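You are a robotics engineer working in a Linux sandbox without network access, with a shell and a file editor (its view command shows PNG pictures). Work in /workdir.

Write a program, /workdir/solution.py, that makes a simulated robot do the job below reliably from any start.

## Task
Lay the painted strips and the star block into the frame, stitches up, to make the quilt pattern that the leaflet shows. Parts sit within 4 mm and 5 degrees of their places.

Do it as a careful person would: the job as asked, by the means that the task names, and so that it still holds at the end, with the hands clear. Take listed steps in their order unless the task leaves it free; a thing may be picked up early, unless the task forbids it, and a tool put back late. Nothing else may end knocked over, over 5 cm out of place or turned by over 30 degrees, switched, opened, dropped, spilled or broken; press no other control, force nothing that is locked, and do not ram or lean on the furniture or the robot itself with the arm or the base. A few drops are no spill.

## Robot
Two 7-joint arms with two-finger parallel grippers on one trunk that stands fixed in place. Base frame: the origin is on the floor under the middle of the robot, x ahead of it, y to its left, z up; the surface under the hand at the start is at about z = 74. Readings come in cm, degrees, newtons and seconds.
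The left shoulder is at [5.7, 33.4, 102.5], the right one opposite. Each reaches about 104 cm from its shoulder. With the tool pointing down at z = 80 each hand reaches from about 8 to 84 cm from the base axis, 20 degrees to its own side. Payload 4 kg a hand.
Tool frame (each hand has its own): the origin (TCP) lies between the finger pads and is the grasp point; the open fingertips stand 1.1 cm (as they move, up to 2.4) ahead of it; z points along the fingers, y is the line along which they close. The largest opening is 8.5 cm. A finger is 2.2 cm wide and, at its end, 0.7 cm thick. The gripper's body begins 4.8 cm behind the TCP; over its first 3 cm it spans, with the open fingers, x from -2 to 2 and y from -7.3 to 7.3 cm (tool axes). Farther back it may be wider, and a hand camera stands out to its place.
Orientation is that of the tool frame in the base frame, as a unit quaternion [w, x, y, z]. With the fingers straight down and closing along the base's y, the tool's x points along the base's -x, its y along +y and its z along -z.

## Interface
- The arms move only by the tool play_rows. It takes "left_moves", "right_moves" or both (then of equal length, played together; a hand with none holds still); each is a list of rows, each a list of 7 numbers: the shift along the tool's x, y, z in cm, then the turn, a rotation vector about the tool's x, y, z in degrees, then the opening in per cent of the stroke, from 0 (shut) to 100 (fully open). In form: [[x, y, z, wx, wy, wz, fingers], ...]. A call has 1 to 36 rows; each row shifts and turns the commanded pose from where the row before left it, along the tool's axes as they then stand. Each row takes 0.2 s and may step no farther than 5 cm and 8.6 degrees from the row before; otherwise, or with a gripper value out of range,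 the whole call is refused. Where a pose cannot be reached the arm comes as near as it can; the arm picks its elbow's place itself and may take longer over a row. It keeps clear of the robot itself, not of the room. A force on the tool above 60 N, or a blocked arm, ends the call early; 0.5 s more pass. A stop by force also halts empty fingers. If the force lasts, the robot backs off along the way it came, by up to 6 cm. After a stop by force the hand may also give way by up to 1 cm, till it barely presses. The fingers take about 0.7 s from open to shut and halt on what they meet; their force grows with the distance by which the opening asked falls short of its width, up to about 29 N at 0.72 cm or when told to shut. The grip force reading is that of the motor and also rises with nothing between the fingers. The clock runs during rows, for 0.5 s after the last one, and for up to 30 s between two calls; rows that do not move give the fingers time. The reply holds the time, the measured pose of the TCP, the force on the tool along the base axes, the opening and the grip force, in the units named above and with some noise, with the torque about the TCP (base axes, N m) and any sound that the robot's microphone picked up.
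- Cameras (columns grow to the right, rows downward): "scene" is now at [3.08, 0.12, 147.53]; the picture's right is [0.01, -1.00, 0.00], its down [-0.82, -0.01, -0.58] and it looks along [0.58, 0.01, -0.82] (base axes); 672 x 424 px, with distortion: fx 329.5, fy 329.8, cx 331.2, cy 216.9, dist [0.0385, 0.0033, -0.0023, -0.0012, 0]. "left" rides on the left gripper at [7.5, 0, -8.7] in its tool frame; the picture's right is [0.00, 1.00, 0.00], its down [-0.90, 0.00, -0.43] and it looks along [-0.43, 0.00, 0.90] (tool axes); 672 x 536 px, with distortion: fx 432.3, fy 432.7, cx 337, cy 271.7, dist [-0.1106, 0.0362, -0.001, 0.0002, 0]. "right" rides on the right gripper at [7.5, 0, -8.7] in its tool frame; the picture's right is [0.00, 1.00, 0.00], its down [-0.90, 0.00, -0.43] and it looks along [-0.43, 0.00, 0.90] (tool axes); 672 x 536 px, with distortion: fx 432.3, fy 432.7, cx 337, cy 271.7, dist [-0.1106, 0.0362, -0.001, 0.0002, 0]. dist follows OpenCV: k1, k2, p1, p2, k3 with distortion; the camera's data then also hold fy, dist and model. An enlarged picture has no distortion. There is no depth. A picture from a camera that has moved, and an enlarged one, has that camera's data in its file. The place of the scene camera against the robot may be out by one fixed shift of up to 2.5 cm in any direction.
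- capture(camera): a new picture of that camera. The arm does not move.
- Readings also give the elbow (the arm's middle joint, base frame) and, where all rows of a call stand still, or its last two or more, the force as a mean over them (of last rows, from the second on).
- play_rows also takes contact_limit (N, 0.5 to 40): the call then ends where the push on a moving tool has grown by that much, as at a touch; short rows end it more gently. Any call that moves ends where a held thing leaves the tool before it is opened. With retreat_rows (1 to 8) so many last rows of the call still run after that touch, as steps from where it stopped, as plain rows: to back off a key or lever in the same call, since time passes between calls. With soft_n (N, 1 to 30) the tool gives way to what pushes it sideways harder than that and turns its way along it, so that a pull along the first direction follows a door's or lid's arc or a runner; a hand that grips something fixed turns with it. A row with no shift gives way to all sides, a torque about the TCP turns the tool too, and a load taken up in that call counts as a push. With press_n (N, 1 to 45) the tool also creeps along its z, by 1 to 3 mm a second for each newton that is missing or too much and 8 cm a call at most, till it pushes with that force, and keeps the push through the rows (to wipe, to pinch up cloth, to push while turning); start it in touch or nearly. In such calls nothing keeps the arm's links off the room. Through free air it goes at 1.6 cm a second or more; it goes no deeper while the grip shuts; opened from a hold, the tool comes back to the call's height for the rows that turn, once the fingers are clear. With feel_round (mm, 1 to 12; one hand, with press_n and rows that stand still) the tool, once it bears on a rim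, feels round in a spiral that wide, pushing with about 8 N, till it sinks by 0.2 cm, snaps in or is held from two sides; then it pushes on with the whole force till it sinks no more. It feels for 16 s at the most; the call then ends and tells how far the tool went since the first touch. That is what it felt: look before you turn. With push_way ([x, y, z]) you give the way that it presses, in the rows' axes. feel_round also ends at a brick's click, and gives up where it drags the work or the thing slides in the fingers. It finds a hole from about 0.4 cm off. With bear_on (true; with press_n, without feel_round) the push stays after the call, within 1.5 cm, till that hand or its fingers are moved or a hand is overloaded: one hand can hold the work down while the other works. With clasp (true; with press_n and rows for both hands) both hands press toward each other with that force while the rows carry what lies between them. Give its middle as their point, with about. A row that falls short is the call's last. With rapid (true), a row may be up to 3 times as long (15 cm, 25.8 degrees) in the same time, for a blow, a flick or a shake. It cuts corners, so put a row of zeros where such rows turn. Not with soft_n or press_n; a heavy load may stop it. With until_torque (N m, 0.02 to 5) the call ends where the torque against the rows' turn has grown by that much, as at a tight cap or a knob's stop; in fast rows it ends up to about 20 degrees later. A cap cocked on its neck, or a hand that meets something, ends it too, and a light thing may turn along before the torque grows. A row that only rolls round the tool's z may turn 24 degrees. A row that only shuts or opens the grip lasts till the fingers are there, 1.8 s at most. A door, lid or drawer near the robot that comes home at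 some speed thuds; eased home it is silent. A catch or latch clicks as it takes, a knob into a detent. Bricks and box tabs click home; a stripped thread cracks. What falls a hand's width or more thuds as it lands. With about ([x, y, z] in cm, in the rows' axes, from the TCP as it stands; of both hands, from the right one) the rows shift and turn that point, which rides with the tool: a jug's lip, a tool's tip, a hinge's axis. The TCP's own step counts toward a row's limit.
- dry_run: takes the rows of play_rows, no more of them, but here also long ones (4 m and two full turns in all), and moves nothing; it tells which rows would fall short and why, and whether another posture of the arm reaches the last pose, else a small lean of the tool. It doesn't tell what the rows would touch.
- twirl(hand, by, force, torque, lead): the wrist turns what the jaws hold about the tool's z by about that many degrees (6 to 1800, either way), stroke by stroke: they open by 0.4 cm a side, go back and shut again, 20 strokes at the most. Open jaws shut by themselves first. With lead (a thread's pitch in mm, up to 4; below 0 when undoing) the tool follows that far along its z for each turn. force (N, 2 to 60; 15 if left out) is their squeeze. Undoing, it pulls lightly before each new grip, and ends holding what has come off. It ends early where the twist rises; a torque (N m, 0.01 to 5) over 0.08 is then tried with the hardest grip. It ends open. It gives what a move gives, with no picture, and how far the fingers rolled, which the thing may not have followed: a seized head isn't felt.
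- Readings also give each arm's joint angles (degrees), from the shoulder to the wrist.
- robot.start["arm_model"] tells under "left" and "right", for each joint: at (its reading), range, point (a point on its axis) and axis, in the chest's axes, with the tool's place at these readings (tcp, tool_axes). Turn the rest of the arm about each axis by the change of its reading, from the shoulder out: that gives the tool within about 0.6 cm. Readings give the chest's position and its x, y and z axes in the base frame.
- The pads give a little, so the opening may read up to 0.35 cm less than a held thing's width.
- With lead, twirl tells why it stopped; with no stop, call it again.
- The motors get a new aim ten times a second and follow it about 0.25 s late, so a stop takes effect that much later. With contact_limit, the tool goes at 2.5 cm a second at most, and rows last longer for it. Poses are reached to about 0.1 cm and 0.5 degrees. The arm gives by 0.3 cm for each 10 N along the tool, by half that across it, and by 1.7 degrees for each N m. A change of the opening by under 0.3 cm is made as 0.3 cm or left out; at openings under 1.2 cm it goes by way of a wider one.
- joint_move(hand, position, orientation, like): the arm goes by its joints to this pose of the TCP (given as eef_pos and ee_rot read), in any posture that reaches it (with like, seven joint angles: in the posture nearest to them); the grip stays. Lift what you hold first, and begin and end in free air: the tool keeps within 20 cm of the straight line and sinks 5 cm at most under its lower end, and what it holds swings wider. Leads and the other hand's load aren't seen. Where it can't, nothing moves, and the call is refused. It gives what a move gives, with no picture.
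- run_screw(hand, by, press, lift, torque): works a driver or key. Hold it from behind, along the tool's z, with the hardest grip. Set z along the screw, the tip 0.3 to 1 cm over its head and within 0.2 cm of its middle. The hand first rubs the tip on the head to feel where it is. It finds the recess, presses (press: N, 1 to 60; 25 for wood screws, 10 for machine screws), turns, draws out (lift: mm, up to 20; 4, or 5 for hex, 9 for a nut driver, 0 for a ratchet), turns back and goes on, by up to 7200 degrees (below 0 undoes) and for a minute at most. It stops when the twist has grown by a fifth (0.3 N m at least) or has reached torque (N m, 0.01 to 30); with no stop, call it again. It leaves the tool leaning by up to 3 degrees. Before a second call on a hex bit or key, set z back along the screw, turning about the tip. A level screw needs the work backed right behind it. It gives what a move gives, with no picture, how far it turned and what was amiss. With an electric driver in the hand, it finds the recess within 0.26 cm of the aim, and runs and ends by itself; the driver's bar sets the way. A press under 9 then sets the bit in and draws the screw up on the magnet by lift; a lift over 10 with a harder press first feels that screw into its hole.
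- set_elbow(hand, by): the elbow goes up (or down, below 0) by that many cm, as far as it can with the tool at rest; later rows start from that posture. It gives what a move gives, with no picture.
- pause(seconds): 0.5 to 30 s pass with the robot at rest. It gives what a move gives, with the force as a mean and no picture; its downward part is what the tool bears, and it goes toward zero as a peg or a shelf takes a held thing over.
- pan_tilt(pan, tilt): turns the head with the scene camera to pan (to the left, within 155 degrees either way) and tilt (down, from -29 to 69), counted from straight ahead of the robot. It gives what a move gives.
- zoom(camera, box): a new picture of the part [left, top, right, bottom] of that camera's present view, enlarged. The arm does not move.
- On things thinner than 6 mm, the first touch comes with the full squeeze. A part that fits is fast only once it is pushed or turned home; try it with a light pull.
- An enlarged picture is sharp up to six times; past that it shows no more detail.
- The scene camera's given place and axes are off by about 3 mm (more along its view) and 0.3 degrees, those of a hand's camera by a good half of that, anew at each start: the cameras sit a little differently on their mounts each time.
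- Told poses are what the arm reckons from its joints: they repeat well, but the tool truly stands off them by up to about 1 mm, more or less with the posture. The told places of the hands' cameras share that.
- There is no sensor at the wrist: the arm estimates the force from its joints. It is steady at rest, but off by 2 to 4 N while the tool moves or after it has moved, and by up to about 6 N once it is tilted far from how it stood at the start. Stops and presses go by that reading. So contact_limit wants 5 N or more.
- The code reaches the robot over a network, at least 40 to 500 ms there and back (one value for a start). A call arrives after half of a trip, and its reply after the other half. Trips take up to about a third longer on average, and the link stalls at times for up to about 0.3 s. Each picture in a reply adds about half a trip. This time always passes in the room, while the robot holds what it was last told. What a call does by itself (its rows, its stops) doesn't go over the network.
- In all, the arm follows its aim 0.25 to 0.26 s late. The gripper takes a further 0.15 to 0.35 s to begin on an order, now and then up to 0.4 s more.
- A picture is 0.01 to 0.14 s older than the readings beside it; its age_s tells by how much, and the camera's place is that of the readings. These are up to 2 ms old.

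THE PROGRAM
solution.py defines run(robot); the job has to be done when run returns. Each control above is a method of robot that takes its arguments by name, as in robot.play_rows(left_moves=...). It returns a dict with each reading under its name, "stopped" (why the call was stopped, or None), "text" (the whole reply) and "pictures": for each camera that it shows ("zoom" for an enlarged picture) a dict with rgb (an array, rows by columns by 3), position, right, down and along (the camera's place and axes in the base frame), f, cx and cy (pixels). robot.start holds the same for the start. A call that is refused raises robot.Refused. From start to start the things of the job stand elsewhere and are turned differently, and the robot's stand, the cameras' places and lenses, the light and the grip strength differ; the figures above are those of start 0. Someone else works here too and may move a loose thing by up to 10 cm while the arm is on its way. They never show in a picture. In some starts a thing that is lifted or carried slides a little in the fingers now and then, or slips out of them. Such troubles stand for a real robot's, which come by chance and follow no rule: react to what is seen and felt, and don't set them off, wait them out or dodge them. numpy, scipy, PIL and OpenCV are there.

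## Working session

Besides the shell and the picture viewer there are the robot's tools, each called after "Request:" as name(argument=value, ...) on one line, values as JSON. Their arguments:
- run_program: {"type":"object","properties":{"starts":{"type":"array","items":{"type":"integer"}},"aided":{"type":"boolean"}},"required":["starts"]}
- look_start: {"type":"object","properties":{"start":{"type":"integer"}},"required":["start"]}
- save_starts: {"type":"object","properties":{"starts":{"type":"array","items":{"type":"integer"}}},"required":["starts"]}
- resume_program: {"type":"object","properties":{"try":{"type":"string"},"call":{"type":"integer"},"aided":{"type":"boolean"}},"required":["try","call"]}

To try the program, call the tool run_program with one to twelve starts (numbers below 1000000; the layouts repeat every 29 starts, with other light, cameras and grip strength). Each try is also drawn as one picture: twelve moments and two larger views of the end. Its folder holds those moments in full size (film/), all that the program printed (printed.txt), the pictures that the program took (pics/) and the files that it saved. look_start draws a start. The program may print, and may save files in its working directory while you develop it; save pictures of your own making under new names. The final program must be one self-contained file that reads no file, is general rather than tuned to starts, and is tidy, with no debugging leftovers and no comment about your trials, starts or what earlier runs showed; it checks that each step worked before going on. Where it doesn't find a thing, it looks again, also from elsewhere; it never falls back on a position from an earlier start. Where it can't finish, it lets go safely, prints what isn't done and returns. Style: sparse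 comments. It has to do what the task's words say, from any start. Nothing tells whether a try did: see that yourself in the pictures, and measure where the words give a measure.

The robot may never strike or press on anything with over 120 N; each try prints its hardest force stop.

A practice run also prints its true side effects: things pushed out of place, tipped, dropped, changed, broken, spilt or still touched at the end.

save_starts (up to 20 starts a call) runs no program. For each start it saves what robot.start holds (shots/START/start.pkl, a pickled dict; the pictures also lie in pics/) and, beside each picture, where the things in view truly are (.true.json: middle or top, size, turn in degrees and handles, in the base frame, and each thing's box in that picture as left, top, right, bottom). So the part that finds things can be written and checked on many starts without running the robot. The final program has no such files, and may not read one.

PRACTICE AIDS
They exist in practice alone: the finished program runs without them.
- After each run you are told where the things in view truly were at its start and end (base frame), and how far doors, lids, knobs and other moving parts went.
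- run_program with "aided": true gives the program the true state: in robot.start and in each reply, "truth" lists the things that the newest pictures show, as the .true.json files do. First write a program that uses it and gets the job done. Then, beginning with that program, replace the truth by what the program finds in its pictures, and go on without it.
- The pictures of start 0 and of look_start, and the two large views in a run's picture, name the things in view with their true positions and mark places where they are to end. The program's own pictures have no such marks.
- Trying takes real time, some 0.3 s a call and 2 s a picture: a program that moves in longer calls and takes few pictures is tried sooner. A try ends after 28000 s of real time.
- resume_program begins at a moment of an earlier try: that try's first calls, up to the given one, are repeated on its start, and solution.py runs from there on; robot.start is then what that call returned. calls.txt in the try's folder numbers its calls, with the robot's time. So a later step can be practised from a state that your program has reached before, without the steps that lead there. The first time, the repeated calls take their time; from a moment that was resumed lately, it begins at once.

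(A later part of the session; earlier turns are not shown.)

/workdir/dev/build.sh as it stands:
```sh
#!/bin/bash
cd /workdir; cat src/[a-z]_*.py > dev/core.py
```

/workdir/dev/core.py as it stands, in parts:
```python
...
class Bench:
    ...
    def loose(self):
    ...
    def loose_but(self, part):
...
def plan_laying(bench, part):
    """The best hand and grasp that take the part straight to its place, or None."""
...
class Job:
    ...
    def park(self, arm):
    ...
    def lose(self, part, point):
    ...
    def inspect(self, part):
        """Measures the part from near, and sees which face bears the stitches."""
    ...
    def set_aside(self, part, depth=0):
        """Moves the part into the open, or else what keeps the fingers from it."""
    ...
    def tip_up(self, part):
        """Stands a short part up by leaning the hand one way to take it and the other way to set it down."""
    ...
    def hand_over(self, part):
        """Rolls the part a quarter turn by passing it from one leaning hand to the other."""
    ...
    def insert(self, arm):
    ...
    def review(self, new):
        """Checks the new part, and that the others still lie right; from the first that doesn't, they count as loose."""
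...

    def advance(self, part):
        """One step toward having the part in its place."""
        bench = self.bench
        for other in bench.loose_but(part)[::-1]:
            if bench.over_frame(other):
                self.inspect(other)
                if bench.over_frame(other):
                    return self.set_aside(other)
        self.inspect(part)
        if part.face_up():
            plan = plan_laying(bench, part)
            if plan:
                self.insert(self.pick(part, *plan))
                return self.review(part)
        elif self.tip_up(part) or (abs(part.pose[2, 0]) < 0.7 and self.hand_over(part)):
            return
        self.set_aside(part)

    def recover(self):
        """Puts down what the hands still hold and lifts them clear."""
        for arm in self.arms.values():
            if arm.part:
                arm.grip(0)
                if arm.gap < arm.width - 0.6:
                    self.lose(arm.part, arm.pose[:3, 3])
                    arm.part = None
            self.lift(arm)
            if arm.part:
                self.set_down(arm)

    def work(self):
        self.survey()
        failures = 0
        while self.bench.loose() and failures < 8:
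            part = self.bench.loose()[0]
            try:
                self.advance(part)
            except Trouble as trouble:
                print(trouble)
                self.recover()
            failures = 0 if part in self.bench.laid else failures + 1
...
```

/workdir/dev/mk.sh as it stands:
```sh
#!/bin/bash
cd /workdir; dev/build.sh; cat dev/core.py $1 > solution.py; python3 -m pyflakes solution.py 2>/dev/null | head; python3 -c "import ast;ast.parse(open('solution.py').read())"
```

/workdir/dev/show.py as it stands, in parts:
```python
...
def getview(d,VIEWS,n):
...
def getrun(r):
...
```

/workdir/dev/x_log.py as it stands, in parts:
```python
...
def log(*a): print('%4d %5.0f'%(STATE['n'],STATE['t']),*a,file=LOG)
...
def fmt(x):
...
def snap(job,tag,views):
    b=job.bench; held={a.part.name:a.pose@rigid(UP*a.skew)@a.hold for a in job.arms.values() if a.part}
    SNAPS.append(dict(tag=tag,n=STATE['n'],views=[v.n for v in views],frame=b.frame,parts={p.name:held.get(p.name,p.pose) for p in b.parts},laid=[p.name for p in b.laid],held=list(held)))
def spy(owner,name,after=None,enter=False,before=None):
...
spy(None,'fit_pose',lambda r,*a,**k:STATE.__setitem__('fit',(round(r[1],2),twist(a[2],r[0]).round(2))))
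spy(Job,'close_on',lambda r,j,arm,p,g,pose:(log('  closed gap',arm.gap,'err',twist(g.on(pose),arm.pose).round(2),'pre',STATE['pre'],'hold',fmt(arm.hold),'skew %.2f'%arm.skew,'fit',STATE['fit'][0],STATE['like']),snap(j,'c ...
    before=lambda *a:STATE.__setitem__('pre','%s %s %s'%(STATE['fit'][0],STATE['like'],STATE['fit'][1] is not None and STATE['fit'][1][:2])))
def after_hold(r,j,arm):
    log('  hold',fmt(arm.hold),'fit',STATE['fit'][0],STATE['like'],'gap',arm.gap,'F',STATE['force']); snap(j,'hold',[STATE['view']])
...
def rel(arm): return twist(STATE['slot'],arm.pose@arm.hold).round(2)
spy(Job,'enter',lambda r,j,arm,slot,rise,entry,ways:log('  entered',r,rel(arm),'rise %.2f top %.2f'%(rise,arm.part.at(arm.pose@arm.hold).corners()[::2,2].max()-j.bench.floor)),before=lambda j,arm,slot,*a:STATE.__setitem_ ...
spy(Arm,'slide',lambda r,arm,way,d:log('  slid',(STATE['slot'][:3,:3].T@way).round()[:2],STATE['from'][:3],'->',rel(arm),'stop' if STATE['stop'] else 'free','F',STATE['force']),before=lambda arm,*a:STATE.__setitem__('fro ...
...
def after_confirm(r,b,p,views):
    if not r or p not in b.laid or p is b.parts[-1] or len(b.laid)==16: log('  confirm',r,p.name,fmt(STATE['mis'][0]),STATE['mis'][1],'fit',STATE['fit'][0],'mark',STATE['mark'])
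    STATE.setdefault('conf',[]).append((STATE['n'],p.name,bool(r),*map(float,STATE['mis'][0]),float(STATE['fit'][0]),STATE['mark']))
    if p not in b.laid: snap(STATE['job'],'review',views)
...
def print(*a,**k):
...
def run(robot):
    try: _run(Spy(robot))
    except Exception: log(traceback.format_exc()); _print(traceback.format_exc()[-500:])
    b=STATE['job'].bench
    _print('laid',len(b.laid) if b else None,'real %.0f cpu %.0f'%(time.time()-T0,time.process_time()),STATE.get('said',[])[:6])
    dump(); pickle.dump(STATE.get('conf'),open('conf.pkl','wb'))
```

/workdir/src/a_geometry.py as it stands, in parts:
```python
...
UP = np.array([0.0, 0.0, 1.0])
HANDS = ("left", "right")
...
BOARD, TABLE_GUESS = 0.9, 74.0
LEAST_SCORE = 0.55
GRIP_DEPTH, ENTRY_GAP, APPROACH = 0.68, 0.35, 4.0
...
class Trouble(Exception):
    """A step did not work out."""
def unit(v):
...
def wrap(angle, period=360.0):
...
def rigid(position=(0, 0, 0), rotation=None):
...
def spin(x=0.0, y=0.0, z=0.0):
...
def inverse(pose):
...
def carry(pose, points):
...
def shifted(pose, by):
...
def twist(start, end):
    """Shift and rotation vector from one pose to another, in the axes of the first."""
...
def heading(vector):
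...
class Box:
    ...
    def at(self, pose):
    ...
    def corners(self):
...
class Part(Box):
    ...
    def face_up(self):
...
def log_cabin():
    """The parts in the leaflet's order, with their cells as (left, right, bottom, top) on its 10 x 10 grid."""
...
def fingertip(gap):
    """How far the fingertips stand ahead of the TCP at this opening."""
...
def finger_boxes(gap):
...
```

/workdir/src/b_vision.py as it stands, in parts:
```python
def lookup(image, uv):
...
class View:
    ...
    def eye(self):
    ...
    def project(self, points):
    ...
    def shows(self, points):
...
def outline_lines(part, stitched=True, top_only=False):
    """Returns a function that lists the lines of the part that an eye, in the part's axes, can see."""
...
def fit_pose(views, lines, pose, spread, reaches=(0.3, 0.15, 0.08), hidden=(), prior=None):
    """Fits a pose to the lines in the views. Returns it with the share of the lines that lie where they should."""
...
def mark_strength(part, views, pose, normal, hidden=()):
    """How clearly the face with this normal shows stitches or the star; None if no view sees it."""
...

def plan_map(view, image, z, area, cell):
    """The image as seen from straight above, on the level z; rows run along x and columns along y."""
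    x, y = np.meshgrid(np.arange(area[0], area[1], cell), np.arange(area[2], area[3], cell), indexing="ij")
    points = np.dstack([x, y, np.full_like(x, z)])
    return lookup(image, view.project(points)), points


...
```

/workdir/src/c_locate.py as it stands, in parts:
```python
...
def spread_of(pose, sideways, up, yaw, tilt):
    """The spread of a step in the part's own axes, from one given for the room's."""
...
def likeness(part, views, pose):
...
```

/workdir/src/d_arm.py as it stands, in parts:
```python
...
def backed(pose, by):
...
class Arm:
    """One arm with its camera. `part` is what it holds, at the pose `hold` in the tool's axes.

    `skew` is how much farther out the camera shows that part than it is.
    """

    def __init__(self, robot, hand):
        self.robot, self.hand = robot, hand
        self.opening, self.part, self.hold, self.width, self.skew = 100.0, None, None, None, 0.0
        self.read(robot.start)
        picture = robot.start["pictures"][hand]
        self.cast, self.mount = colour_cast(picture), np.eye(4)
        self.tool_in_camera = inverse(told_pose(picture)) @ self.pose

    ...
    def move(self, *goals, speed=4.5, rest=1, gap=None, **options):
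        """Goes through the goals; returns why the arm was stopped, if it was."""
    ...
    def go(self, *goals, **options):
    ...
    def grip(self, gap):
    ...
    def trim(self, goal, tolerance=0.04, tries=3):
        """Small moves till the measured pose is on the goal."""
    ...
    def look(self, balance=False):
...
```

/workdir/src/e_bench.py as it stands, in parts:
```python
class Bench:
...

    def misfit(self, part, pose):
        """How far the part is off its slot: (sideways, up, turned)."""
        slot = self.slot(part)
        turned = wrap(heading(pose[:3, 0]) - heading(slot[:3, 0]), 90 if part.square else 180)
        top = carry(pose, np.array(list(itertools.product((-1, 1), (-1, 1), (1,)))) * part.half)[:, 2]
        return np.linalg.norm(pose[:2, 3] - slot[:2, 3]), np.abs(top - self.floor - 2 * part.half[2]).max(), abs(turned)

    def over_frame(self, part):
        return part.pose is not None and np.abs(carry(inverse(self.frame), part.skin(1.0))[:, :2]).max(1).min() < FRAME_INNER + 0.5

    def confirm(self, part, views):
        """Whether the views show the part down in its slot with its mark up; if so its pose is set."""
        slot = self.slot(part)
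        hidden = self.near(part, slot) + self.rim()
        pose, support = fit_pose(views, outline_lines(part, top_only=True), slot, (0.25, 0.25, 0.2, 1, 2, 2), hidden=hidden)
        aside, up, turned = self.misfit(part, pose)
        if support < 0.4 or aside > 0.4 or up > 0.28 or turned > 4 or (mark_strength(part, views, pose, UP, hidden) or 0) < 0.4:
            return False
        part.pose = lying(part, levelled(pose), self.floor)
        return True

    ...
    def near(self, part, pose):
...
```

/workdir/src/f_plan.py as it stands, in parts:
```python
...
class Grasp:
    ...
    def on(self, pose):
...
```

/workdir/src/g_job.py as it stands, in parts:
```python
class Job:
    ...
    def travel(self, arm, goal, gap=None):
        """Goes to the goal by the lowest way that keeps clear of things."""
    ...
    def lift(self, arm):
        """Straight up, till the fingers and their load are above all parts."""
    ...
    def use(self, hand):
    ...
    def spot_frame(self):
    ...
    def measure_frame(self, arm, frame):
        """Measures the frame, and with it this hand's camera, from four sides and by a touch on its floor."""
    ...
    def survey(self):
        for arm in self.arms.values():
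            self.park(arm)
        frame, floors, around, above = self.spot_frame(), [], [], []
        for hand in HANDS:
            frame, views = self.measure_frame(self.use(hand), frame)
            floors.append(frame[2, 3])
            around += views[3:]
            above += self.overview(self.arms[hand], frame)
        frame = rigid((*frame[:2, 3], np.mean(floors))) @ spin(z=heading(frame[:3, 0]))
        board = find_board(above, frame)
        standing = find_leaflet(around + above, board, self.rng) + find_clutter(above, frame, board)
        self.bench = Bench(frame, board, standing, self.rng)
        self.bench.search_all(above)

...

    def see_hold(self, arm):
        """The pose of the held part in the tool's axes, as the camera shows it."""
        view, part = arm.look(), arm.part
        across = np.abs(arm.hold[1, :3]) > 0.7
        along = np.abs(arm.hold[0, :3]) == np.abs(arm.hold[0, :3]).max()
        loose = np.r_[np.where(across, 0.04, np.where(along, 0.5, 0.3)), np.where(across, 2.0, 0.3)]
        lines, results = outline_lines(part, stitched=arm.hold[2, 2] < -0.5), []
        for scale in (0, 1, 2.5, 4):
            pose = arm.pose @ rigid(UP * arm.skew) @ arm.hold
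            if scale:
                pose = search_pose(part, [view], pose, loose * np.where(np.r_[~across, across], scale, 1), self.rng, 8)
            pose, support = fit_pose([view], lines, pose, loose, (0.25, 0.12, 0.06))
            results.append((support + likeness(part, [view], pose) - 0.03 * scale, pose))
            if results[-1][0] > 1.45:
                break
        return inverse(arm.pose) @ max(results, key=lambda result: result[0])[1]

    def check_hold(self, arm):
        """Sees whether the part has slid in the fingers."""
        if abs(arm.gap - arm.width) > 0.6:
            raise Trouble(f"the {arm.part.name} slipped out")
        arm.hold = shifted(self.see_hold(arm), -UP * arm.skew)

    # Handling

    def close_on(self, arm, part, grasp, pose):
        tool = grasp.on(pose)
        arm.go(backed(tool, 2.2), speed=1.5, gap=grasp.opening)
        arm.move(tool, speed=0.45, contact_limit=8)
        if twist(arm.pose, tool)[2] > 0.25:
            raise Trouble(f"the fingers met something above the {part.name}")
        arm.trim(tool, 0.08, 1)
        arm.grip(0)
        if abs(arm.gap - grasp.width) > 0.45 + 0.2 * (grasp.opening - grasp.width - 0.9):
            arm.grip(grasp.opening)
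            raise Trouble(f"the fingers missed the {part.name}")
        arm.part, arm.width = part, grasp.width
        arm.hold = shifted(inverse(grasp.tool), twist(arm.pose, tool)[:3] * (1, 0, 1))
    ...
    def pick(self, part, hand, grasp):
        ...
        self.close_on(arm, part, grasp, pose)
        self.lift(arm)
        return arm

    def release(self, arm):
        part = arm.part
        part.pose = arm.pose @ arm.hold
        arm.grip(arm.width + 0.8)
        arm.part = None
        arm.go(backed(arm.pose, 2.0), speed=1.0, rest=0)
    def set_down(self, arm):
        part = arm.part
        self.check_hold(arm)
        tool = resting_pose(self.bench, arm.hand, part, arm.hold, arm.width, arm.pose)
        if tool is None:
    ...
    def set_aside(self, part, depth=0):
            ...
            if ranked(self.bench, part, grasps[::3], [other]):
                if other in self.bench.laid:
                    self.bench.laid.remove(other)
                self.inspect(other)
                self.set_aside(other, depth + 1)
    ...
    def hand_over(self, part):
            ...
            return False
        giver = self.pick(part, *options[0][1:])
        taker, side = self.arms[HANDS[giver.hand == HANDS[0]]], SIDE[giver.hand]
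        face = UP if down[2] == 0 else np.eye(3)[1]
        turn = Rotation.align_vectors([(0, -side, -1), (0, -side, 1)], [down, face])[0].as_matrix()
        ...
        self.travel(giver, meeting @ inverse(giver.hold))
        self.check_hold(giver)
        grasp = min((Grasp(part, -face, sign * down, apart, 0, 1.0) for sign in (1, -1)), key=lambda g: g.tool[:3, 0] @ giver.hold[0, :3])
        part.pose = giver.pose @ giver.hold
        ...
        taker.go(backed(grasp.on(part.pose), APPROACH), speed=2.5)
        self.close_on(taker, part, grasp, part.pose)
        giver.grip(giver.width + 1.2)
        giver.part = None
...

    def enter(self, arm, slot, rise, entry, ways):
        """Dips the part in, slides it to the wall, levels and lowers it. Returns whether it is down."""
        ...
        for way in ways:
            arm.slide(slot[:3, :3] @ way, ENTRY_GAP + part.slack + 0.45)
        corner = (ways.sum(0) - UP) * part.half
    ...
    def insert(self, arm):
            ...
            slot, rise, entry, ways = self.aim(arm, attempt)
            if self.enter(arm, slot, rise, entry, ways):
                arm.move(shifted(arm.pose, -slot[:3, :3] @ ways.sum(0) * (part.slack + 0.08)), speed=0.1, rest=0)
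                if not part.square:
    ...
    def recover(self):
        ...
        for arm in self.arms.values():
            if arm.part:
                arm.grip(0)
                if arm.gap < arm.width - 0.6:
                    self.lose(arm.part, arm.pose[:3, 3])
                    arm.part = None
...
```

```bash
cd /workdir && cat > dev/ed.py <<'E'
def sub(path, old, new, count=1):
    s=open(path).read(); assert s.count(old)>=1, (path, old[:60]); open(path,'w').write(s.replace(old,new,count))
def cut(path, start, end, new):
    s=open(path).read(); i=s.index(start); j=s.index(end,i) if end else len(s); open(path,'w').write(s[:i]+new+s[j:])
A,B,C_,D,E_,F,G=('/workdir/src/'+n for n in ('a_geometry.py','b_vision.py','c_locate.py','d_arm.py','e_bench.py','f_plan.py','g_job.py'))
H='/workdir/dev/x_log.py'
E
cd dev && python3 - <<'E'
from ed import *
sub(B,'def plan_map(','''class Seam:
    """The pattern of light and dark along the top of a held part, as the hand camera saw it when the fingers shut."""

    def __init__(self, part, view, hold):
        axis = np.abs(hold[0, :2]).argmax()
        along = np.arange(0.15 - part.half[axis], part.half[axis] - 0.15, 0.04)
        points = UP * part.half[2] + np.outer(along, np.eye(3)[axis])
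        points = points[view.shows(carry(view.tool @ hold, points))]
        self.points = points + np.multiply.outer((-0.07, 0.07), np.eye(3)[1 - axis])[:, None]
        self.pattern = self.read(view, hold[None])[0]

    def read(self, view, holds):
        poses = view.tool @ holds
        points = self.points @ poses[:, None, :3, :3].swapaxes(2, 3) + poses[:, None, None, :3, 3]
        light = lookup(view.tint, view.project(points))[..., 2].mean(1)
        return unit(light - cv2.blur(light, (23, 1)) + 1e-6)

    def follow(self, view, hold, pad, rng):
        """The hold after any slide or swing between the pads, and how well the pattern then matches."""
        spread, best = np.array([0.08, 0.3, 2.0]), np.zeros(3)
        for count, scale in ((1, 0), (2500, 1.5), (200, 0.4), (200, 0.15), (200, 0.05)):
            tries = best + rng.standard_normal((count, 3)) * spread * scale * rng.choice((0.3, 1, (3 if scale > 1 else 1)), (count, 3))
            tries[0] = best
            holds = np.array([rigid(pad + (x, 0, z)) @ spin(y=pitch) @ rigid(-pad) @ hold for x, z, pitch in tries])
            match = self.read(view, holds) @ self.pattern
            k = (match - 0.04 * np.log1p((tries / spread) ** 2).sum(1)).argmax()
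            best = tries[k]
            if count == 1 and match[k] > 0.85:
                break
        return holds[k], match[k]


def plan_map(''')
sub(D,'''    """One arm with its camera. `part` is what it holds, at the pose `hold` in the tool's axes.

    `skew` is how much farther out the camera shows that part than it is.
    """''','''    """One arm with its camera. `part` is what it holds, at the pose `hold` in the tool's axes."""''')
sub(D,'self.width, self.skew = 100.0, None, None, None, 0.0','self.width = 100.0, None, None, None')
cut(G,'    def see_hold(','    # Handling','''    def check_hold(self, arm, seam):
        """Sees whether the part has slid in the fingers."""
        hold, match = seam.follow(arm.look(), arm.hold, UP * (fingertip(arm.width) - GRIP_DEPTH / 2), self.rng)
        if abs(arm.gap - arm.width) > 0.6 or match < 0.5:
            raise Trouble(f"the {arm.part.name} has slipped")
        arm.hold = hold

''')
cut(G,'    def close_on(','    def release(','''    def close_on(self, arm, part, grasp, spread, hidden):
        """From just above the part: measures it once more, goes down and grips it."""
        view = arm.look()
        pose, support = fit_pose([view], outline_lines(part, part.face_up()), part.pose, spread, hidden=hidden)
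        if support < 0.35 or likeness(part, [view], pose) < 0.4:
            raise Trouble(f"the {part.name} is not where it was")
        tool = grasp.on(pose)
        arm.go(backed(tool, 2.2), speed=1.5, gap=grasp.opening, rest=0)
        arm.move(tool, speed=0.45, contact_limit=8)
        if twist(arm.pose, tool)[2] > 0.25:
            raise Trouble(f"the fingers met something above the {part.name}")
        arm.trim(tool, 0.1, 1)
        arm.grip(0)
        if abs(arm.gap - grasp.width) > 0.45 + 0.2 * (grasp.opening - grasp.width - 0.9):
            arm.grip(grasp.opening)
            raise Trouble(f"the fingers missed the {part.name}")
        arm.part, arm.width = part, grasp.width
        arm.hold = shifted(inverse(grasp.tool), twist(arm.pose, tool)[:3] * (1, 0, 1))

    def pick(self, part, hand, grasp):
        arm = self.use(hand)
        self.travel(arm, backed(grasp.on(part.pose), APPROACH), grasp.opening)
        self.close_on(arm, part, grasp, spread_of(part.pose, 0.15, 0.02, 1, 0.2), self.bench.near(part, part.pose))
        return arm

''')
sub(G,'''        part = arm.part
        self.check_hold(arm)
        tool = resting_pose''','''        part = arm.part
        self.lift(arm)
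        tool = resting_pose''')
sub(G,'''        giver = self.pick(part, *options[0][1:])
''','''        giver = self.pick(part, *options[0][1:])
        self.lift(giver)
''')
sub(G,'''        self.check_hold(giver)
''','')
sub(G,'''        self.close_on(taker, part, grasp, part.pose)
''','''        fingers = [box.at(giver.pose @ box.pose) for box in finger_boxes(giver.gap)]
        self.close_on(taker, part, grasp, spread_of(inverse(taker.pose) @ part.pose, 0.25, 0.05, 2, 0.3), fingers)
''')
sub(G,'def enter(self, arm, slot,','def enter(self, arm, seam, slot,')
sub(G,'''        self.check_hold(arm)
        return part.at''','''        self.check_hold(arm, seam)
        return part.at''')
sub(G,'''        part = arm.part
        for attempt in range(4):''','''        part = arm.part
        seam = Seam(part, arm.look(), arm.hold)
        self.lift(arm)
        for attempt in range(4):''')
sub(G,'''            self.check_hold(arm)
            slot, rise''','''            self.check_hold(arm, seam)
            slot, rise''')
sub(G,'self.enter(arm, slot,','self.enter(arm, seam, slot,')
sub(G,'(part.slack + 0.08)','(part.slack + 0.22)')
sub(G,'ENTRY_GAP + part.slack + 0.45','ENTRY_GAP + part.slack + 0.4')
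sub(G,'''                if other in self.bench.laid:
                    self.bench.laid.remove(other)
''','''                if other in self.bench.laid:
                    del self.bench.laid[self.bench.laid.index(other):]
''')
sub(G,'''        frame, floors, around, above = self.spot_frame(), [], [], []
        for hand in HANDS:
            frame, views = self.measure_frame(self.use(hand), frame)
            floors.append(frame[2, 3])
''','''        frame, measured, around, above = self.spot_frame(), [], [], []
        for hand in HANDS:
            frame, views = self.measure_frame(self.use(hand), frame)
            measured.append((*frame[:3, 3], heading(frame[:3, 0])))
''')
sub(G,'''        frame = rigid((*frame[:2, 3], np.mean(floors))) @ spin(z=heading(frame[:3, 0]))
''','''        *middle, yaw = np.mean(measured, 0)
        frame = rigid(middle) @ spin(z=yaw)
''')
sub(G,'''            self.lift(arm)
            if arm.part:
                self.set_down(arm)
''','''            if arm.part:
                self.set_down(arm)
            self.lift(arm)
''')
cut(E_,'    def misfit(','    def over_frame(','''    def misfit(self, part, pose):
        """How far the part is off its slot: along, across, up and turned."""
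        slot = self.slot(part)
        turned = wrap(heading(pose[:3, 0]) - heading(slot[:3, 0]), 90 if part.square else 180)
        top = part.at(pose).corners()[1::2, 2] - self.floor - 2 * part.half[2]
        return np.abs(np.r_[carry(inverse(slot), pose[:3, 3])[:2], np.abs(top).max(), turned])

''')
sub(E_,'''        aside, up, turned = self.misfit(part, pose)
        if support < 0.4 or aside > 0.4 or up > 0.28 or turned > 4 or (mark_strength(part, views, pose, UP, hidden) or 0) < 0.4:
''','''        fits = (self.misfit(part, pose) < (0.55, 0.45, 0.4 * part.half[2], 4)).all()
        if support < 0.4 or not fits or (mark_strength(part, views, pose, UP, hidden) or 0) < 0.4:
''')
# harness
sub(H,"a.pose@rigid(UP*a.skew)@a.hold","a.pose@a.hold")
cut(H,"spy(Job,'close_on'","def after_hold","""spy(Job,'close_on',lambda r,j,arm,p,g,*a:log('  closed gap',arm.gap,'fit',*STATE['fit'],STATE['like'],'hold',fmt(arm.hold)))
_fol=Seam.follow
def follow(s,view,hold,*a):
    r=_fol(s,view,hold,*a); log('  hold %.2f'%r[1],'' if np.allclose(hold,r[0]) else 'MOVED '+str((r[0]-hold)[[0,2],3].round(2))+' %.1f'%twist(hold,r[0])[4],'F',STATE['force']); return r
Seam.follow=follow
""")
cut(H,"def after_hold","_read=","""spy(Job,'check_hold',lambda r,j,*a:snap(j,'hold',[STATE['view']]))
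""")
sub(H,"lambda r,j,arm,slot,rise,entry,ways:","lambda r,j,arm,seam,slot,rise,entry,ways:")
sub(H,"before=lambda j,arm,slot,*a:","before=lambda j,arm,seam,slot,*a:")
sub(H,"fmt(STATE['mis'][0]),STATE['mis'][1],","STATE['mis'][0][2:].round(2),STATE['mis'][1],")
E
./build.sh; cat > t_seam2.py <<'E'
from show import *
import time
d,VIEWS,SNAPS,fix=getrun(sys.argv[1]); P={p.name:p for p in C.log_cabin()}; rng=np.random.default_rng(0)
for s in SNAPS:
    if s['tag'] not in('closed','hold'): continue
    n=s['views'][0]; v=getview(d,VIEWS,n); k=s['held'][-1]; part=P[k]; hold=C.inverse(v.tool)@s['parts'][k]
    if s['tag']=='closed':
        H=hold; S=C.Seam(part,v,H) if H[2,2]<-.9 and abs(H[0,0])>.9 else None; print('\n',k,n,end=': '); continue
    if S:
        t=time.time(); h,m=S.follow(v,H,C.UP*2.05,rng); print('| %.2f'%m,'' if np.allclose(h,H) else str((h-H)[[0,2],3].round(2))+' %.1f (%.1fs)'%(C.twist(H,h)[4],time.time()-t),end=' ')
E
python3 t_seam2.py 011_0
```

```text
 long blue strip 68: | 0.98  | 0.96  
 short blue strip 97: | 0.97  | 0.97  
 long yellow strip 128: | 0.98  | 0.98  
 short yellow strip 156: 
 short yellow strip 165: | 0.63 [-0.   -0.01] 0.2 (0.3s) 
 short yellow strip 184: | 0.96  | 0.96  
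 long green strip 213: | 0.99  | 0.99  
 short green strip 241: | 0.99  | 0.99  
 long cream strip 270: | 0.99  | 0.92  
 short cream strip 301: | 0.93  | 0.93  
 long teal strip 329: | 1.00  | 1.00  
 short teal strip 358: | 0.95  | 0.94  | 0.95  
 short teal strip 385: | 0.95 [0.   0.28] 0.1 (0.2s) | 0.95 [0.   0.28] 0.2 (0.1s) 
 long orange strip 415: | 0.97  | 0.97  
 short orange strip 443: | 0.93  | 0.94  
 long brown strip 472: 
 long brown strip 488: | 0.99 [0.01 0.16] 0.2 (0.1s) | 0.99 [0.01 0.16] 0.1 (0.1s) 
 long brown strip 520: 
 short orange strip 537: | 0.81 [-0.01 -0.27] -4.3 (0.2s) 
 short orange strip 554: | 0.93  | 0.94  
 long brown strip 582: | 0.99  | 1.00  | 1.00  
 long brown strip 613: | 1.00  | 1.00  
 short brown strip 646: | 0.95  | 0.95  | 0.95  
 short brown strip 680: | 0.96  | 0.95  | 0.95  
 short brown strip 707: | 0.93  | 0.92  | 0.92  
 short brown strip 734: 
 short brown strip 755: 
 short brown strip 772: 
 short brown strip 789: | 0.95  | 0.96  | 0.95  
 short brown strip 816: | 0.97  | 0.96  | 0.97  
```

```bash
cd /workdir/dev && python3 - <<'E'
from ed import *
cut(G,'    def advance(self, part):',None,'''    def advance(self, part):
        """One step toward having the part in its place."""
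        bench = self.bench
        self.inspect(part)
        if part.face_up() and (bench.misfit(part, part.pose) < (0.4, 0.25, 0.2, 2)).all():
            return self.review(part)
        for other in bench.loose_but(part)[::-1]:
            if bench.over_frame(other):
                self.inspect(other)
                if bench.over_frame(other):
                    return self.set_aside(other)
        if part.face_up():
            plan = plan_laying(bench, part)
            if plan:
                self.insert(self.pick(part, *plan))
                return self.review(part)
        elif self.tip_up(part) or (abs(part.pose[2, 0]) < 0.7 and self.hand_over(part)):
            return
        self.set_aside(part)

    def recover(self):
        """Puts down what the hands still hold and lifts them clear."""
        for arm in sorted(self.arms.values(), key=lambda arm: arm.part is not None):
            if arm.part:
                arm.grip(0)
                if arm.gap < arm.width - 0.6:
                    self.lose(arm.part, arm.pose[:3, 3])
                    arm.part = None
            if arm.part:
                self.set_down(self.use(arm.hand))
            self.lift(arm)

    def withdraw(self, arm):
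        if arm.part:
            arm.move(shifted(arm.pose, -UP * (arm.pose[2, 3] - self.bench.table)), speed=0.5, contact_limit=7)
            self.release(arm)
        if self.bench:
            self.lift(arm)
        self.park(arm)

    def succeeds(self, step, *arguments, tries=1):
        for _ in range(tries):
            try:
                step(*arguments)
                return True
            except (Trouble, self.robot.Refused) as trouble:
                print(f"Setback: {trouble}.")
        return False

    def work(self):
        if not self.succeeds(self.survey, tries=3):
            return
        failures = 0
        for _ in range(MOST_STEPS):
            if not self.bench.loose() or failures > 7:
                return
            if self.succeeds(self.advance, self.bench.loose()[0]):
                failures = 0
                continue
            failures += 1
            if not self.succeeds(self.recover, tries=3):
                return
            if failures % 3 == 0:
                self.succeeds(self.survey_again)


def run(robot):
    job = Job(robot)
    job.work()
    for arm in job.arms.values():
        job.succeeds(job.withdraw, arm, tries=3)
    missing = job.bench.loose() if job.bench else log_cabin()
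    print("Not done: " + ", ".join(part.name for part in missing) + " not in place." if missing else "All parts lie in the frame.")
''')
sub(A,'LEAST_SCORE = 0.55','LEAST_SCORE, MOST_STEPS = 0.55, 80')
sub(H,"STATE.get('said',[])[:6]","[x.replace('Setback: ','') for x in STATE.get('said',[])[:5]]")
E
./mk.sh dev/x_log.py
```

```text
(no output)
```

Request:
run_program(starts=[30,47,41])

```text
start 30: the program ran to its end; ended at 1186 s after 656 calls; force stops 0; side effects: none; picture: runs/012_start30/film.png
truly, at the start (base frame, cm): short white strip middle [42.6, 30.4, 74.9], turned -57.0 degrees; long white strip middle [72.9, 6.3, 76.6], turned 18.0 degrees; short brown strip middle [74.8, 40.2, 76.6], turned 54.0 degrees; short orange strip middle [42.5, -20.1, 74.9], turned 58.0 degrees; long brown strip middle [48.0, 41.7, 76.6], turned 17.0 degrees; long orange strip middle [74.0, -31.8, 76.2], turned 52.0 degrees; short teal strip middle [76.3, 24.2, 76.2], turned -79.0 degrees; short cream strip middle [32.4, -25.4, 75.0], turned 174.0 degrees; long teal strip middle [39.3, -9.5, 75.3], turned -104.0 degrees; long cream strip middle [60.8, 37.5, 75.9], turned -90.0 degrees; short green strip middle [66.4, -28.3, 75.9], turned -90.0 degrees; short yellow strip middle [55.2, 36.6, 75.5], turned -90.0 degrees; long green strip middle [49.0, -34.3, 75.9], turned 5.0 degrees; long yellow strip middle [66.4, 35.7, 75.5], turned -90.0 degrees; short blue strip middle [61.1, -22.6, 75.5], turned -93.0 degrees; long blue strip middle [39.7, 16.1, 74.6], turned -117.0 degrees
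truly, at the end (base frame, cm): short white strip middle [58.0, 1.9, 77.5], turned 180.0 degrees; long white strip middle [60.8, 3.8, 77.5], turned -90.0 degrees; short brown strip middle [58.8, 7.5, 77.5], turned 0.0 degrees; short orange strip middle [58.0, 0.0, 77.1], turned 0.0 degrees; long brown strip middle [55.1, 4.5, 77.5], turned -90.0 degrees; long orange strip middle [62.6, 3.8, 77.1], turned 90.0 degrees; short teal strip middle [58.8, 9.3, 77.1], turned -180.0 degrees; short cream strip middle [58.0, -1.7, 76.8], turned 0.0 degrees; long teal strip middle [53.4, 4.6, 77.1], turned -90.0 degrees; long cream strip middle [64.4, 3.8, 76.8], turned 90.0 degrees; short green strip middle [58.9, 11.1, 76.8], turned -180.0 degrees; short yellow strip middle [57.9, -3.5, 76.4], turned -180.0 degrees; long green strip middle [51.6, 4.6, 76.8], turned 90.0 degrees; long yellow strip middle [66.1, 3.8, 76.4], turned 90.0 degrees; short blue strip middle [58.8, 12.8, 76.4], turned -180.0 degrees; long blue strip middle [49.8, 4.7, 76.4], turned 90.0 degrees
laid 17 real 1446 cpu 39 ['the short yellow strip is not where it was.', 'the right arm fell short.', 'the right arm fell short.', 'the right arm fell short.', 'the right arm fell short.']

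start 47: the program ran to its end; ended at 897 s after 479 calls; force stops 0; side effects: none; picture: runs/012_start47/film.png
truly, at the start (base frame, cm): short white strip middle [51.6, 1.4, 75.7], turned 103.0 degrees; long white strip middle [84.6, -12.8, 76.6], turned 71.0 degrees; short brown strip middle [76.7, 38.5, 76.6], turned 2.0 degrees; short orange strip middle [52.7, -26.5, 75.8], turned 157.0 degrees; long brown strip middle [52.4, 6.5, 75.7], turned 9.0 degrees; long orange strip middle [81.4, -33.0, 76.2], turned -65.0 degrees; short teal strip middle [70.8, 18.3, 76.2], turned -90.0 degrees; short cream strip middle [55.1, -14.5, 75.8], turned 176.0 degrees; long teal strip middle [66.9, -41.3, 76.2], turned -98.0 degrees; long cream strip middle [70.8, 32.5, 75.9], turned -90.0 degrees; short green strip middle [76.4, -33.3, 75.9], turned -90.0 degrees; short yellow strip middle [63.6, 18.5, 75.5], turned -86.0 degrees; long green strip middle [59.6, -32.4, 75.9], turned -90.0 degrees; long yellow strip middle [83.8, 30.1, 75.5], turned -152.0 degrees; short blue strip middle [70.8, -31.5, 75.5], turned -90.0 degrees; long blue strip middle [54.1, 30.7, 75.2], turned 111.0 degrees
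truly, at the end (base frame, cm): short white strip middle [51.6, 1.4, 75.7], turned 103.0 degrees; long white strip middle [84.6, -12.7, 76.6], turned 71.0 degrees; short brown strip middle [76.7, 38.6, 76.6], turned 2.0 degrees; short orange strip middle [52.6, -26.5, 75.8], turned 157.0 degrees; long brown strip middle [52.4, 6.5, 75.7], turned 9.0 degrees; long orange strip middle [40.0, -12.3, 75.3], turned 180.0 degrees; short teal strip middle [68.9, 4.4, 77.1], turned 180.0 degrees; short cream strip middle [68.1, -6.7, 76.8], turned 180.0 degrees; long teal strip middle [63.4, -0.1, 77.1], turned -90.0 degrees; long cream strip middle [74.4, -1.1, 76.8], turned 90.0 degrees; short green strip middle [68.8, 6.1, 76.8], turned 180.0 degrees; short yellow strip middle [67.9, -8.4, 76.4], turned 180.0 degrees; long green strip middle [61.6, -0.2, 76.8], turned -90.0 degrees; long yellow strip middle [76.2, -1.2, 76.4], turned 90.0 degrees; short blue strip middle [69.0, 7.9, 76.4], turned 0.0 degrees; long blue strip middle [59.9, -0.2, 76.4], turned -90.0 degrees
laid 10 real 1050 cpu 45 ['the right arm stopped in row 2 (right hand): the ar', 'the right arm stopped in row 5 (right hand): the he', 'the right arm stopped in row 11 (right hand): the a', 'the right arm fell short.', 'the right arm fell short.']

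start 41: the program ran to its end; ended at 1310 s after 682 calls; force stops 0; side effects: none; picture: runs/012_start41/film.png
truly, at the start (base frame, cm): short white strip middle [57.5, 29.1, 76.6], turned 170.0 degrees; long white strip middle [65.8, -17.3, 76.6], turned -90.0 degrees; short brown strip middle [72.0, 20.4, 76.6], turned 22.0 degrees; short orange strip middle [53.9, -22.4, 76.2], turned -178.0 degrees; long brown strip middle [44.7, 7.2, 75.7], turned -57.0 degrees; long orange strip middle [71.4, -19.1, 76.2], turned -90.0 degrees; short teal strip middle [70.4, 31.4, 76.2], turned -17.0 degrees; short cream strip middle [48.5, -35.2, 74.9], turned 86.0 degrees; long teal strip middle [44.8, -22.6, 75.3], turned -124.0 degrees; long cream strip middle [81.0, 27.5, 75.9], turned -106.0 degrees; short green strip middle [79.5, -34.8, 75.9], turned -167.0 degrees; short yellow strip middle [48.0, 19.3, 75.2], turned 60.0 degrees; long green strip middle [58.7, -39.0, 75.9], turned 55.0 degrees; long yellow strip middle [73.5, 38.3, 75.5], turned -6.0 degrees; short blue strip middle [65.8, -31.5, 75.5], turned -90.0 degrees; long blue strip middle [53.6, 35.1, 75.5], turned -165.0 degrees
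truly, at the end (base frame, cm): short white strip middle [62.9, -3.2, 77.5], turned -180.0 degrees; long white strip middle [65.7, -1.3, 77.5], turned -90.0 degrees; short brown strip middle [63.8, 2.5, 77.5], turned 0.0 degrees; short orange strip middle [63.1, -5.0, 77.1], turned -180.0 degrees; long brown strip middle [60.1, -0.5, 77.5], turned -90.0 degrees; long orange strip middle [67.6, -1.2, 77.1], turned -90.0 degrees; short teal strip middle [63.8, 4.3, 77.1], turned -180.0 degrees; short cream strip middle [63.1, -6.8, 76.8], turned 0.0 degrees; long teal strip middle [58.4, -0.5, 77.1], turned -90.0 degrees; long cream strip middle [69.3, -1.2, 76.8], turned 90.0 degrees; short green strip middle [63.8, 6.0, 76.8], turned -180.0 degrees; short yellow strip middle [62.9, -8.5, 76.4], turned 0.0 degrees; long green strip middle [56.6, -0.3, 76.8], turned 90.0 degrees; long yellow strip middle [71.1, -1.2, 76.4], turned 90.0 degrees; short blue strip middle [63.9, 7.8, 76.4], turned -180.0 degrees; long blue strip middle [54.8, -0.4, 76.4], turned 90.0 degrees
laid 17 real 1602 cpu 35 ['the right arm stopped in row 2 (right hand): the ar', 'the star block has slipped.', 'the star block has slipped.', 'All parts lie in the frame.']
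```

```bash
cd /workdir; for r in 30 47 41; do echo == $r; grep -E -B4 -A1 '!!' runs/012_start$r/log.txt | cut -c1-190 | sed 's/  */ /g' | head -60; done
```

```text
== 30
 145 279 confirm True long yellow strip [0.02 0.13] [-0. -0.1 -0.02] fit 0.97 mark 1.0
 145 279 advance short yellow strip
 149 289 inspected [55.22 36.59 75.56 0. 0. 89.88] (0.94, True)
 149 289 pick short yellow strip left G[ 0. 0. 2.38 180. 0. 0. ]
 151 293 !! Setback: the short yellow strip is not where it was.
 151 293 recover
--
 393 719 pick short orange strip right G[ 0. -1.39 0.9 180. -55. 90. ]
 398 728 closed gap 7.15 fit 0.93 [-0.01 0.03 -0.01 0.01 -0.12 0.01] 0.76 hold [ 0.08 0. 1.67 125. 0. 90. ]
 398 728 set_down right
 404 741 advance short orange strip
 406 744 !! Setback: the right arm fell short.
 406 744 recover
 406 744 advance short orange strip
 408 745 !! Setback: the right arm fell short.
 408 745 recover
 408 745 advance short orange strip
 410 746 !! Setback: the right arm fell short.
 410 746 recover
--
 553 993 pick short white strip right G[ 0. -1.97 1.31 180. -55. 90. ]
 560 1014 closed gap 3.56 fit 0.82 [ 0.06 0.01 0.12 -0.04 -0.25 0.01] 0.72 hold [ 0.06 0. 2.39 125. 0. 90. ]
 560 1014 set_down right
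 566 1027 advance short white strip
 568 1030 !! Setback: the right arm fell short.
 568 1030 recover
 568 1030 advance short white strip
 570 1032 !! Setback: the right arm fell short.
 570 1032 recover
 570 1032 advance short white strip
 572 1033 !! Setback: the right arm fell short.
 572 1033 recover
--
 655 1182 confirm True short brown strip [0.03 0.07] [-0.05 0.02 -0.02] fit 0.85 mark 1.0
 655 1182 confirm True long white strip [0.03 0.22] [ 0.07 0.15 -0.03] fit 0.95 mark 1.0
 655 1182 confirm True short white strip [0.03 0.05] [-0.06 0.25 -0.02] fit 0.92 mark 1.0
 655 1182 confirm True star block [0.06 0.02] [ 0.04 0.2 -0.05] fit 0.71 mark 0.78
 656 1186 !! All parts lie in the frame.
== 47
 282 565 slid [-0. -1.] [ 0.12 0.38 -0.01] -> [ 0.1 -0.15 0.02 0.57 -0.11 -0.03] free F [0.8, 4.1, 3.2]
 289 575 confirm True short cream strip [0.06 0.08] [ 0.1 -0.05 -0.04] fit 0.97 mark 1.0
 289 575 advance long teal strip
 293 584 STOP stopped in row 2 (right hand): the arm was blocked (upper arm on something outside); the c [-0.9, -0.5, 0.7] [0.9, 0.6, 0.6]
 293 584 !! Setback: the right arm stopped in row 2 (right hand): the arm was blocked (upper arm on something outside); the commanded pose is now the measured one.
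 293 584 recover
--
 297 589 inspected [ 66.83 -41.3 76.26 -0.03 0.05 82.23] (0.9, True)
 297 589 pick long teal strip right G[ 0. 0. 3.08 180. 0. 0. ]
 302 598 closed gap 1.76 fit 0.9 [-0.01 -0.06 -0. -0. 0.01 -0.05] 0.79 hold [ 0.03 0. 3.13 180. 0. 0. ]
 304 600 STOP stopped in row 5 (right hand): the held thing left the tool; the commanded pose is now the [-0.8, 0.0, 0.0] [0.5, 1.0, -1.2]
 304 600 !! Setback: the right arm stopped in row 5 (right hand): the held thing left the tool; the commanded pose is now the measured one.
 304 600 recover
 305 602 advance long teal strip
 305 602 hunt long teal strip
 308 607 STOP stopped in row 11 (right hand): the arm was blocked (hand on something outside); the comma [-1.5, -0.6, 1.0] [-2.0, 0.9, -2.0]
 308 607 !! Setback: the right arm stopped in row 11 (right hand): the arm was blocked (hand on something outside); the commanded pose is now the measured one.
 308 607 recover
--
 391 754 advance long orange strip
 396 765 inspected [ 81.33 -32.98 76.25 0. 0. 114.85] (0.9, True)
 396 765 pick long orange strip right G[ 3.4 0. 3.11 180. 10. 0. ]
 401 776 closed gap 1.76 fit 0.93 [ 0.01 -0.07 -0.01 -0. 0.02 0.12] 0.86 hold [ -2.83 0. 3.7 180. 10. 0. ]
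 405 785 !! Setback: the right arm fell short.
 405 785 recover
 406 786 set_down right
 412 796 advance long orange strip
 414 800 !! Setback: the right arm fell short.
 414 800 recover
 414 800 advance long orange strip
 416 802 !! Setback: the right arm fell short.
 416 802 recover
 416 802 survey_again
 442 836 advance long orange strip
 444 845 !! Setback: the right arm fell short.
 444 845 recover
 444 845 advance long orange strip
 446 847 !! Setback: the right arm fell short.
 446 847 recover
 446 847 advance long orange strip
 448 849 !! Setback: the right arm fell short.
 448 849 recover
 448 849 survey_again
 474 883 advance long orange strip
 476 892 !! Setback: the right arm fell short.
 476 892 recover
 476 892 advance long orange strip
 478 894 !! Setback: the right arm fell short.
 478 894 recover
 479 897 !! Not done: long orange strip, short orange strip, long brown strip, short brown strip, long white strip, short white strip, star block not in place.
== 41
 454 890 advance short orange strip
 459 897 inspected [ 53.79 -22.31 76.26 0. 0. 2.11] (0.9, True)
 459 897 pick short orange strip right G[ 0. 0. 3.08 180. 0. 0. ]
 460 899 STOP stopped in row 2 (right hand): the arm was blocked (upper arm on something outside); the c [2.3, -0.1, -0.8] [0.5, -1.0, -1.3]
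 460 899 !! Setback: the right arm stopped in row 2 (right hand): the arm was blocked (upper arm on something outside); the commanded pose is now the measured one.
 460 899 recover
--
 624 1206 STOP stopped in row 33 (right hand): the force on the tool changed by as much as was asked; the [2.0, -1.2, 1.1] [0.0, 1.7, 2.2]
 625 1206 hold 0.86 MOVED [-0.67 -0.11] 0.1 F [0.0, 1.7, 2.2]
 625 1206 entered False [-0.09 0.75 1.68 0.07 0. -0.15] rise 0.03 top 1.69
 628 1210 hold 0.47 MOVED [-0.02 -0.85] 0.1 F [-0.4, -2.6, 0.9]
 628 1210 !! Setback: the star block has slipped.
 628 1210 recover
--
 637 1228 inspected [ 40.08 -12.05 76.06 0. 0. 2.72] (0.89, True)
 637 1228 pick star block right G[ 0. 0. 3.66 180. 0. -90. ]
 642 1237 closed gap 3.57 fit 0.94 [ 0.02 0.05 -0.01 -0.07 0. 0.2 ] 0.73 hold [ -0. 0. 3.69 180. 0. -90. ]
 647 1244 hold 0.34 MOVED [0. 1.42] 0.0 F [-2.9, 1.2, 1.3]
 647 1244 !! Setback: the star block has slipped.
 647 1244 recover
--
 681 1306 confirm True short brown strip [0.03 0.09] [-0.11 -0.06 -0.03] fit 0.84 mark 1.0
 681 1306 confirm True long white strip [0.07 0.46] [-0.01 0.27 -0.07] fit 0.95 mark 1.0
 681 1306 confirm True short white strip [0.03 0.33] [-0.2 0.08 -0.02] fit 0.92 mark 1.0
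 681 1306 confirm True star block [0.04 0.06] [-0.07 0.15 -0.02] fit 0.71 mark 1.0
 682 1310 !! All parts lie in the frame.
```

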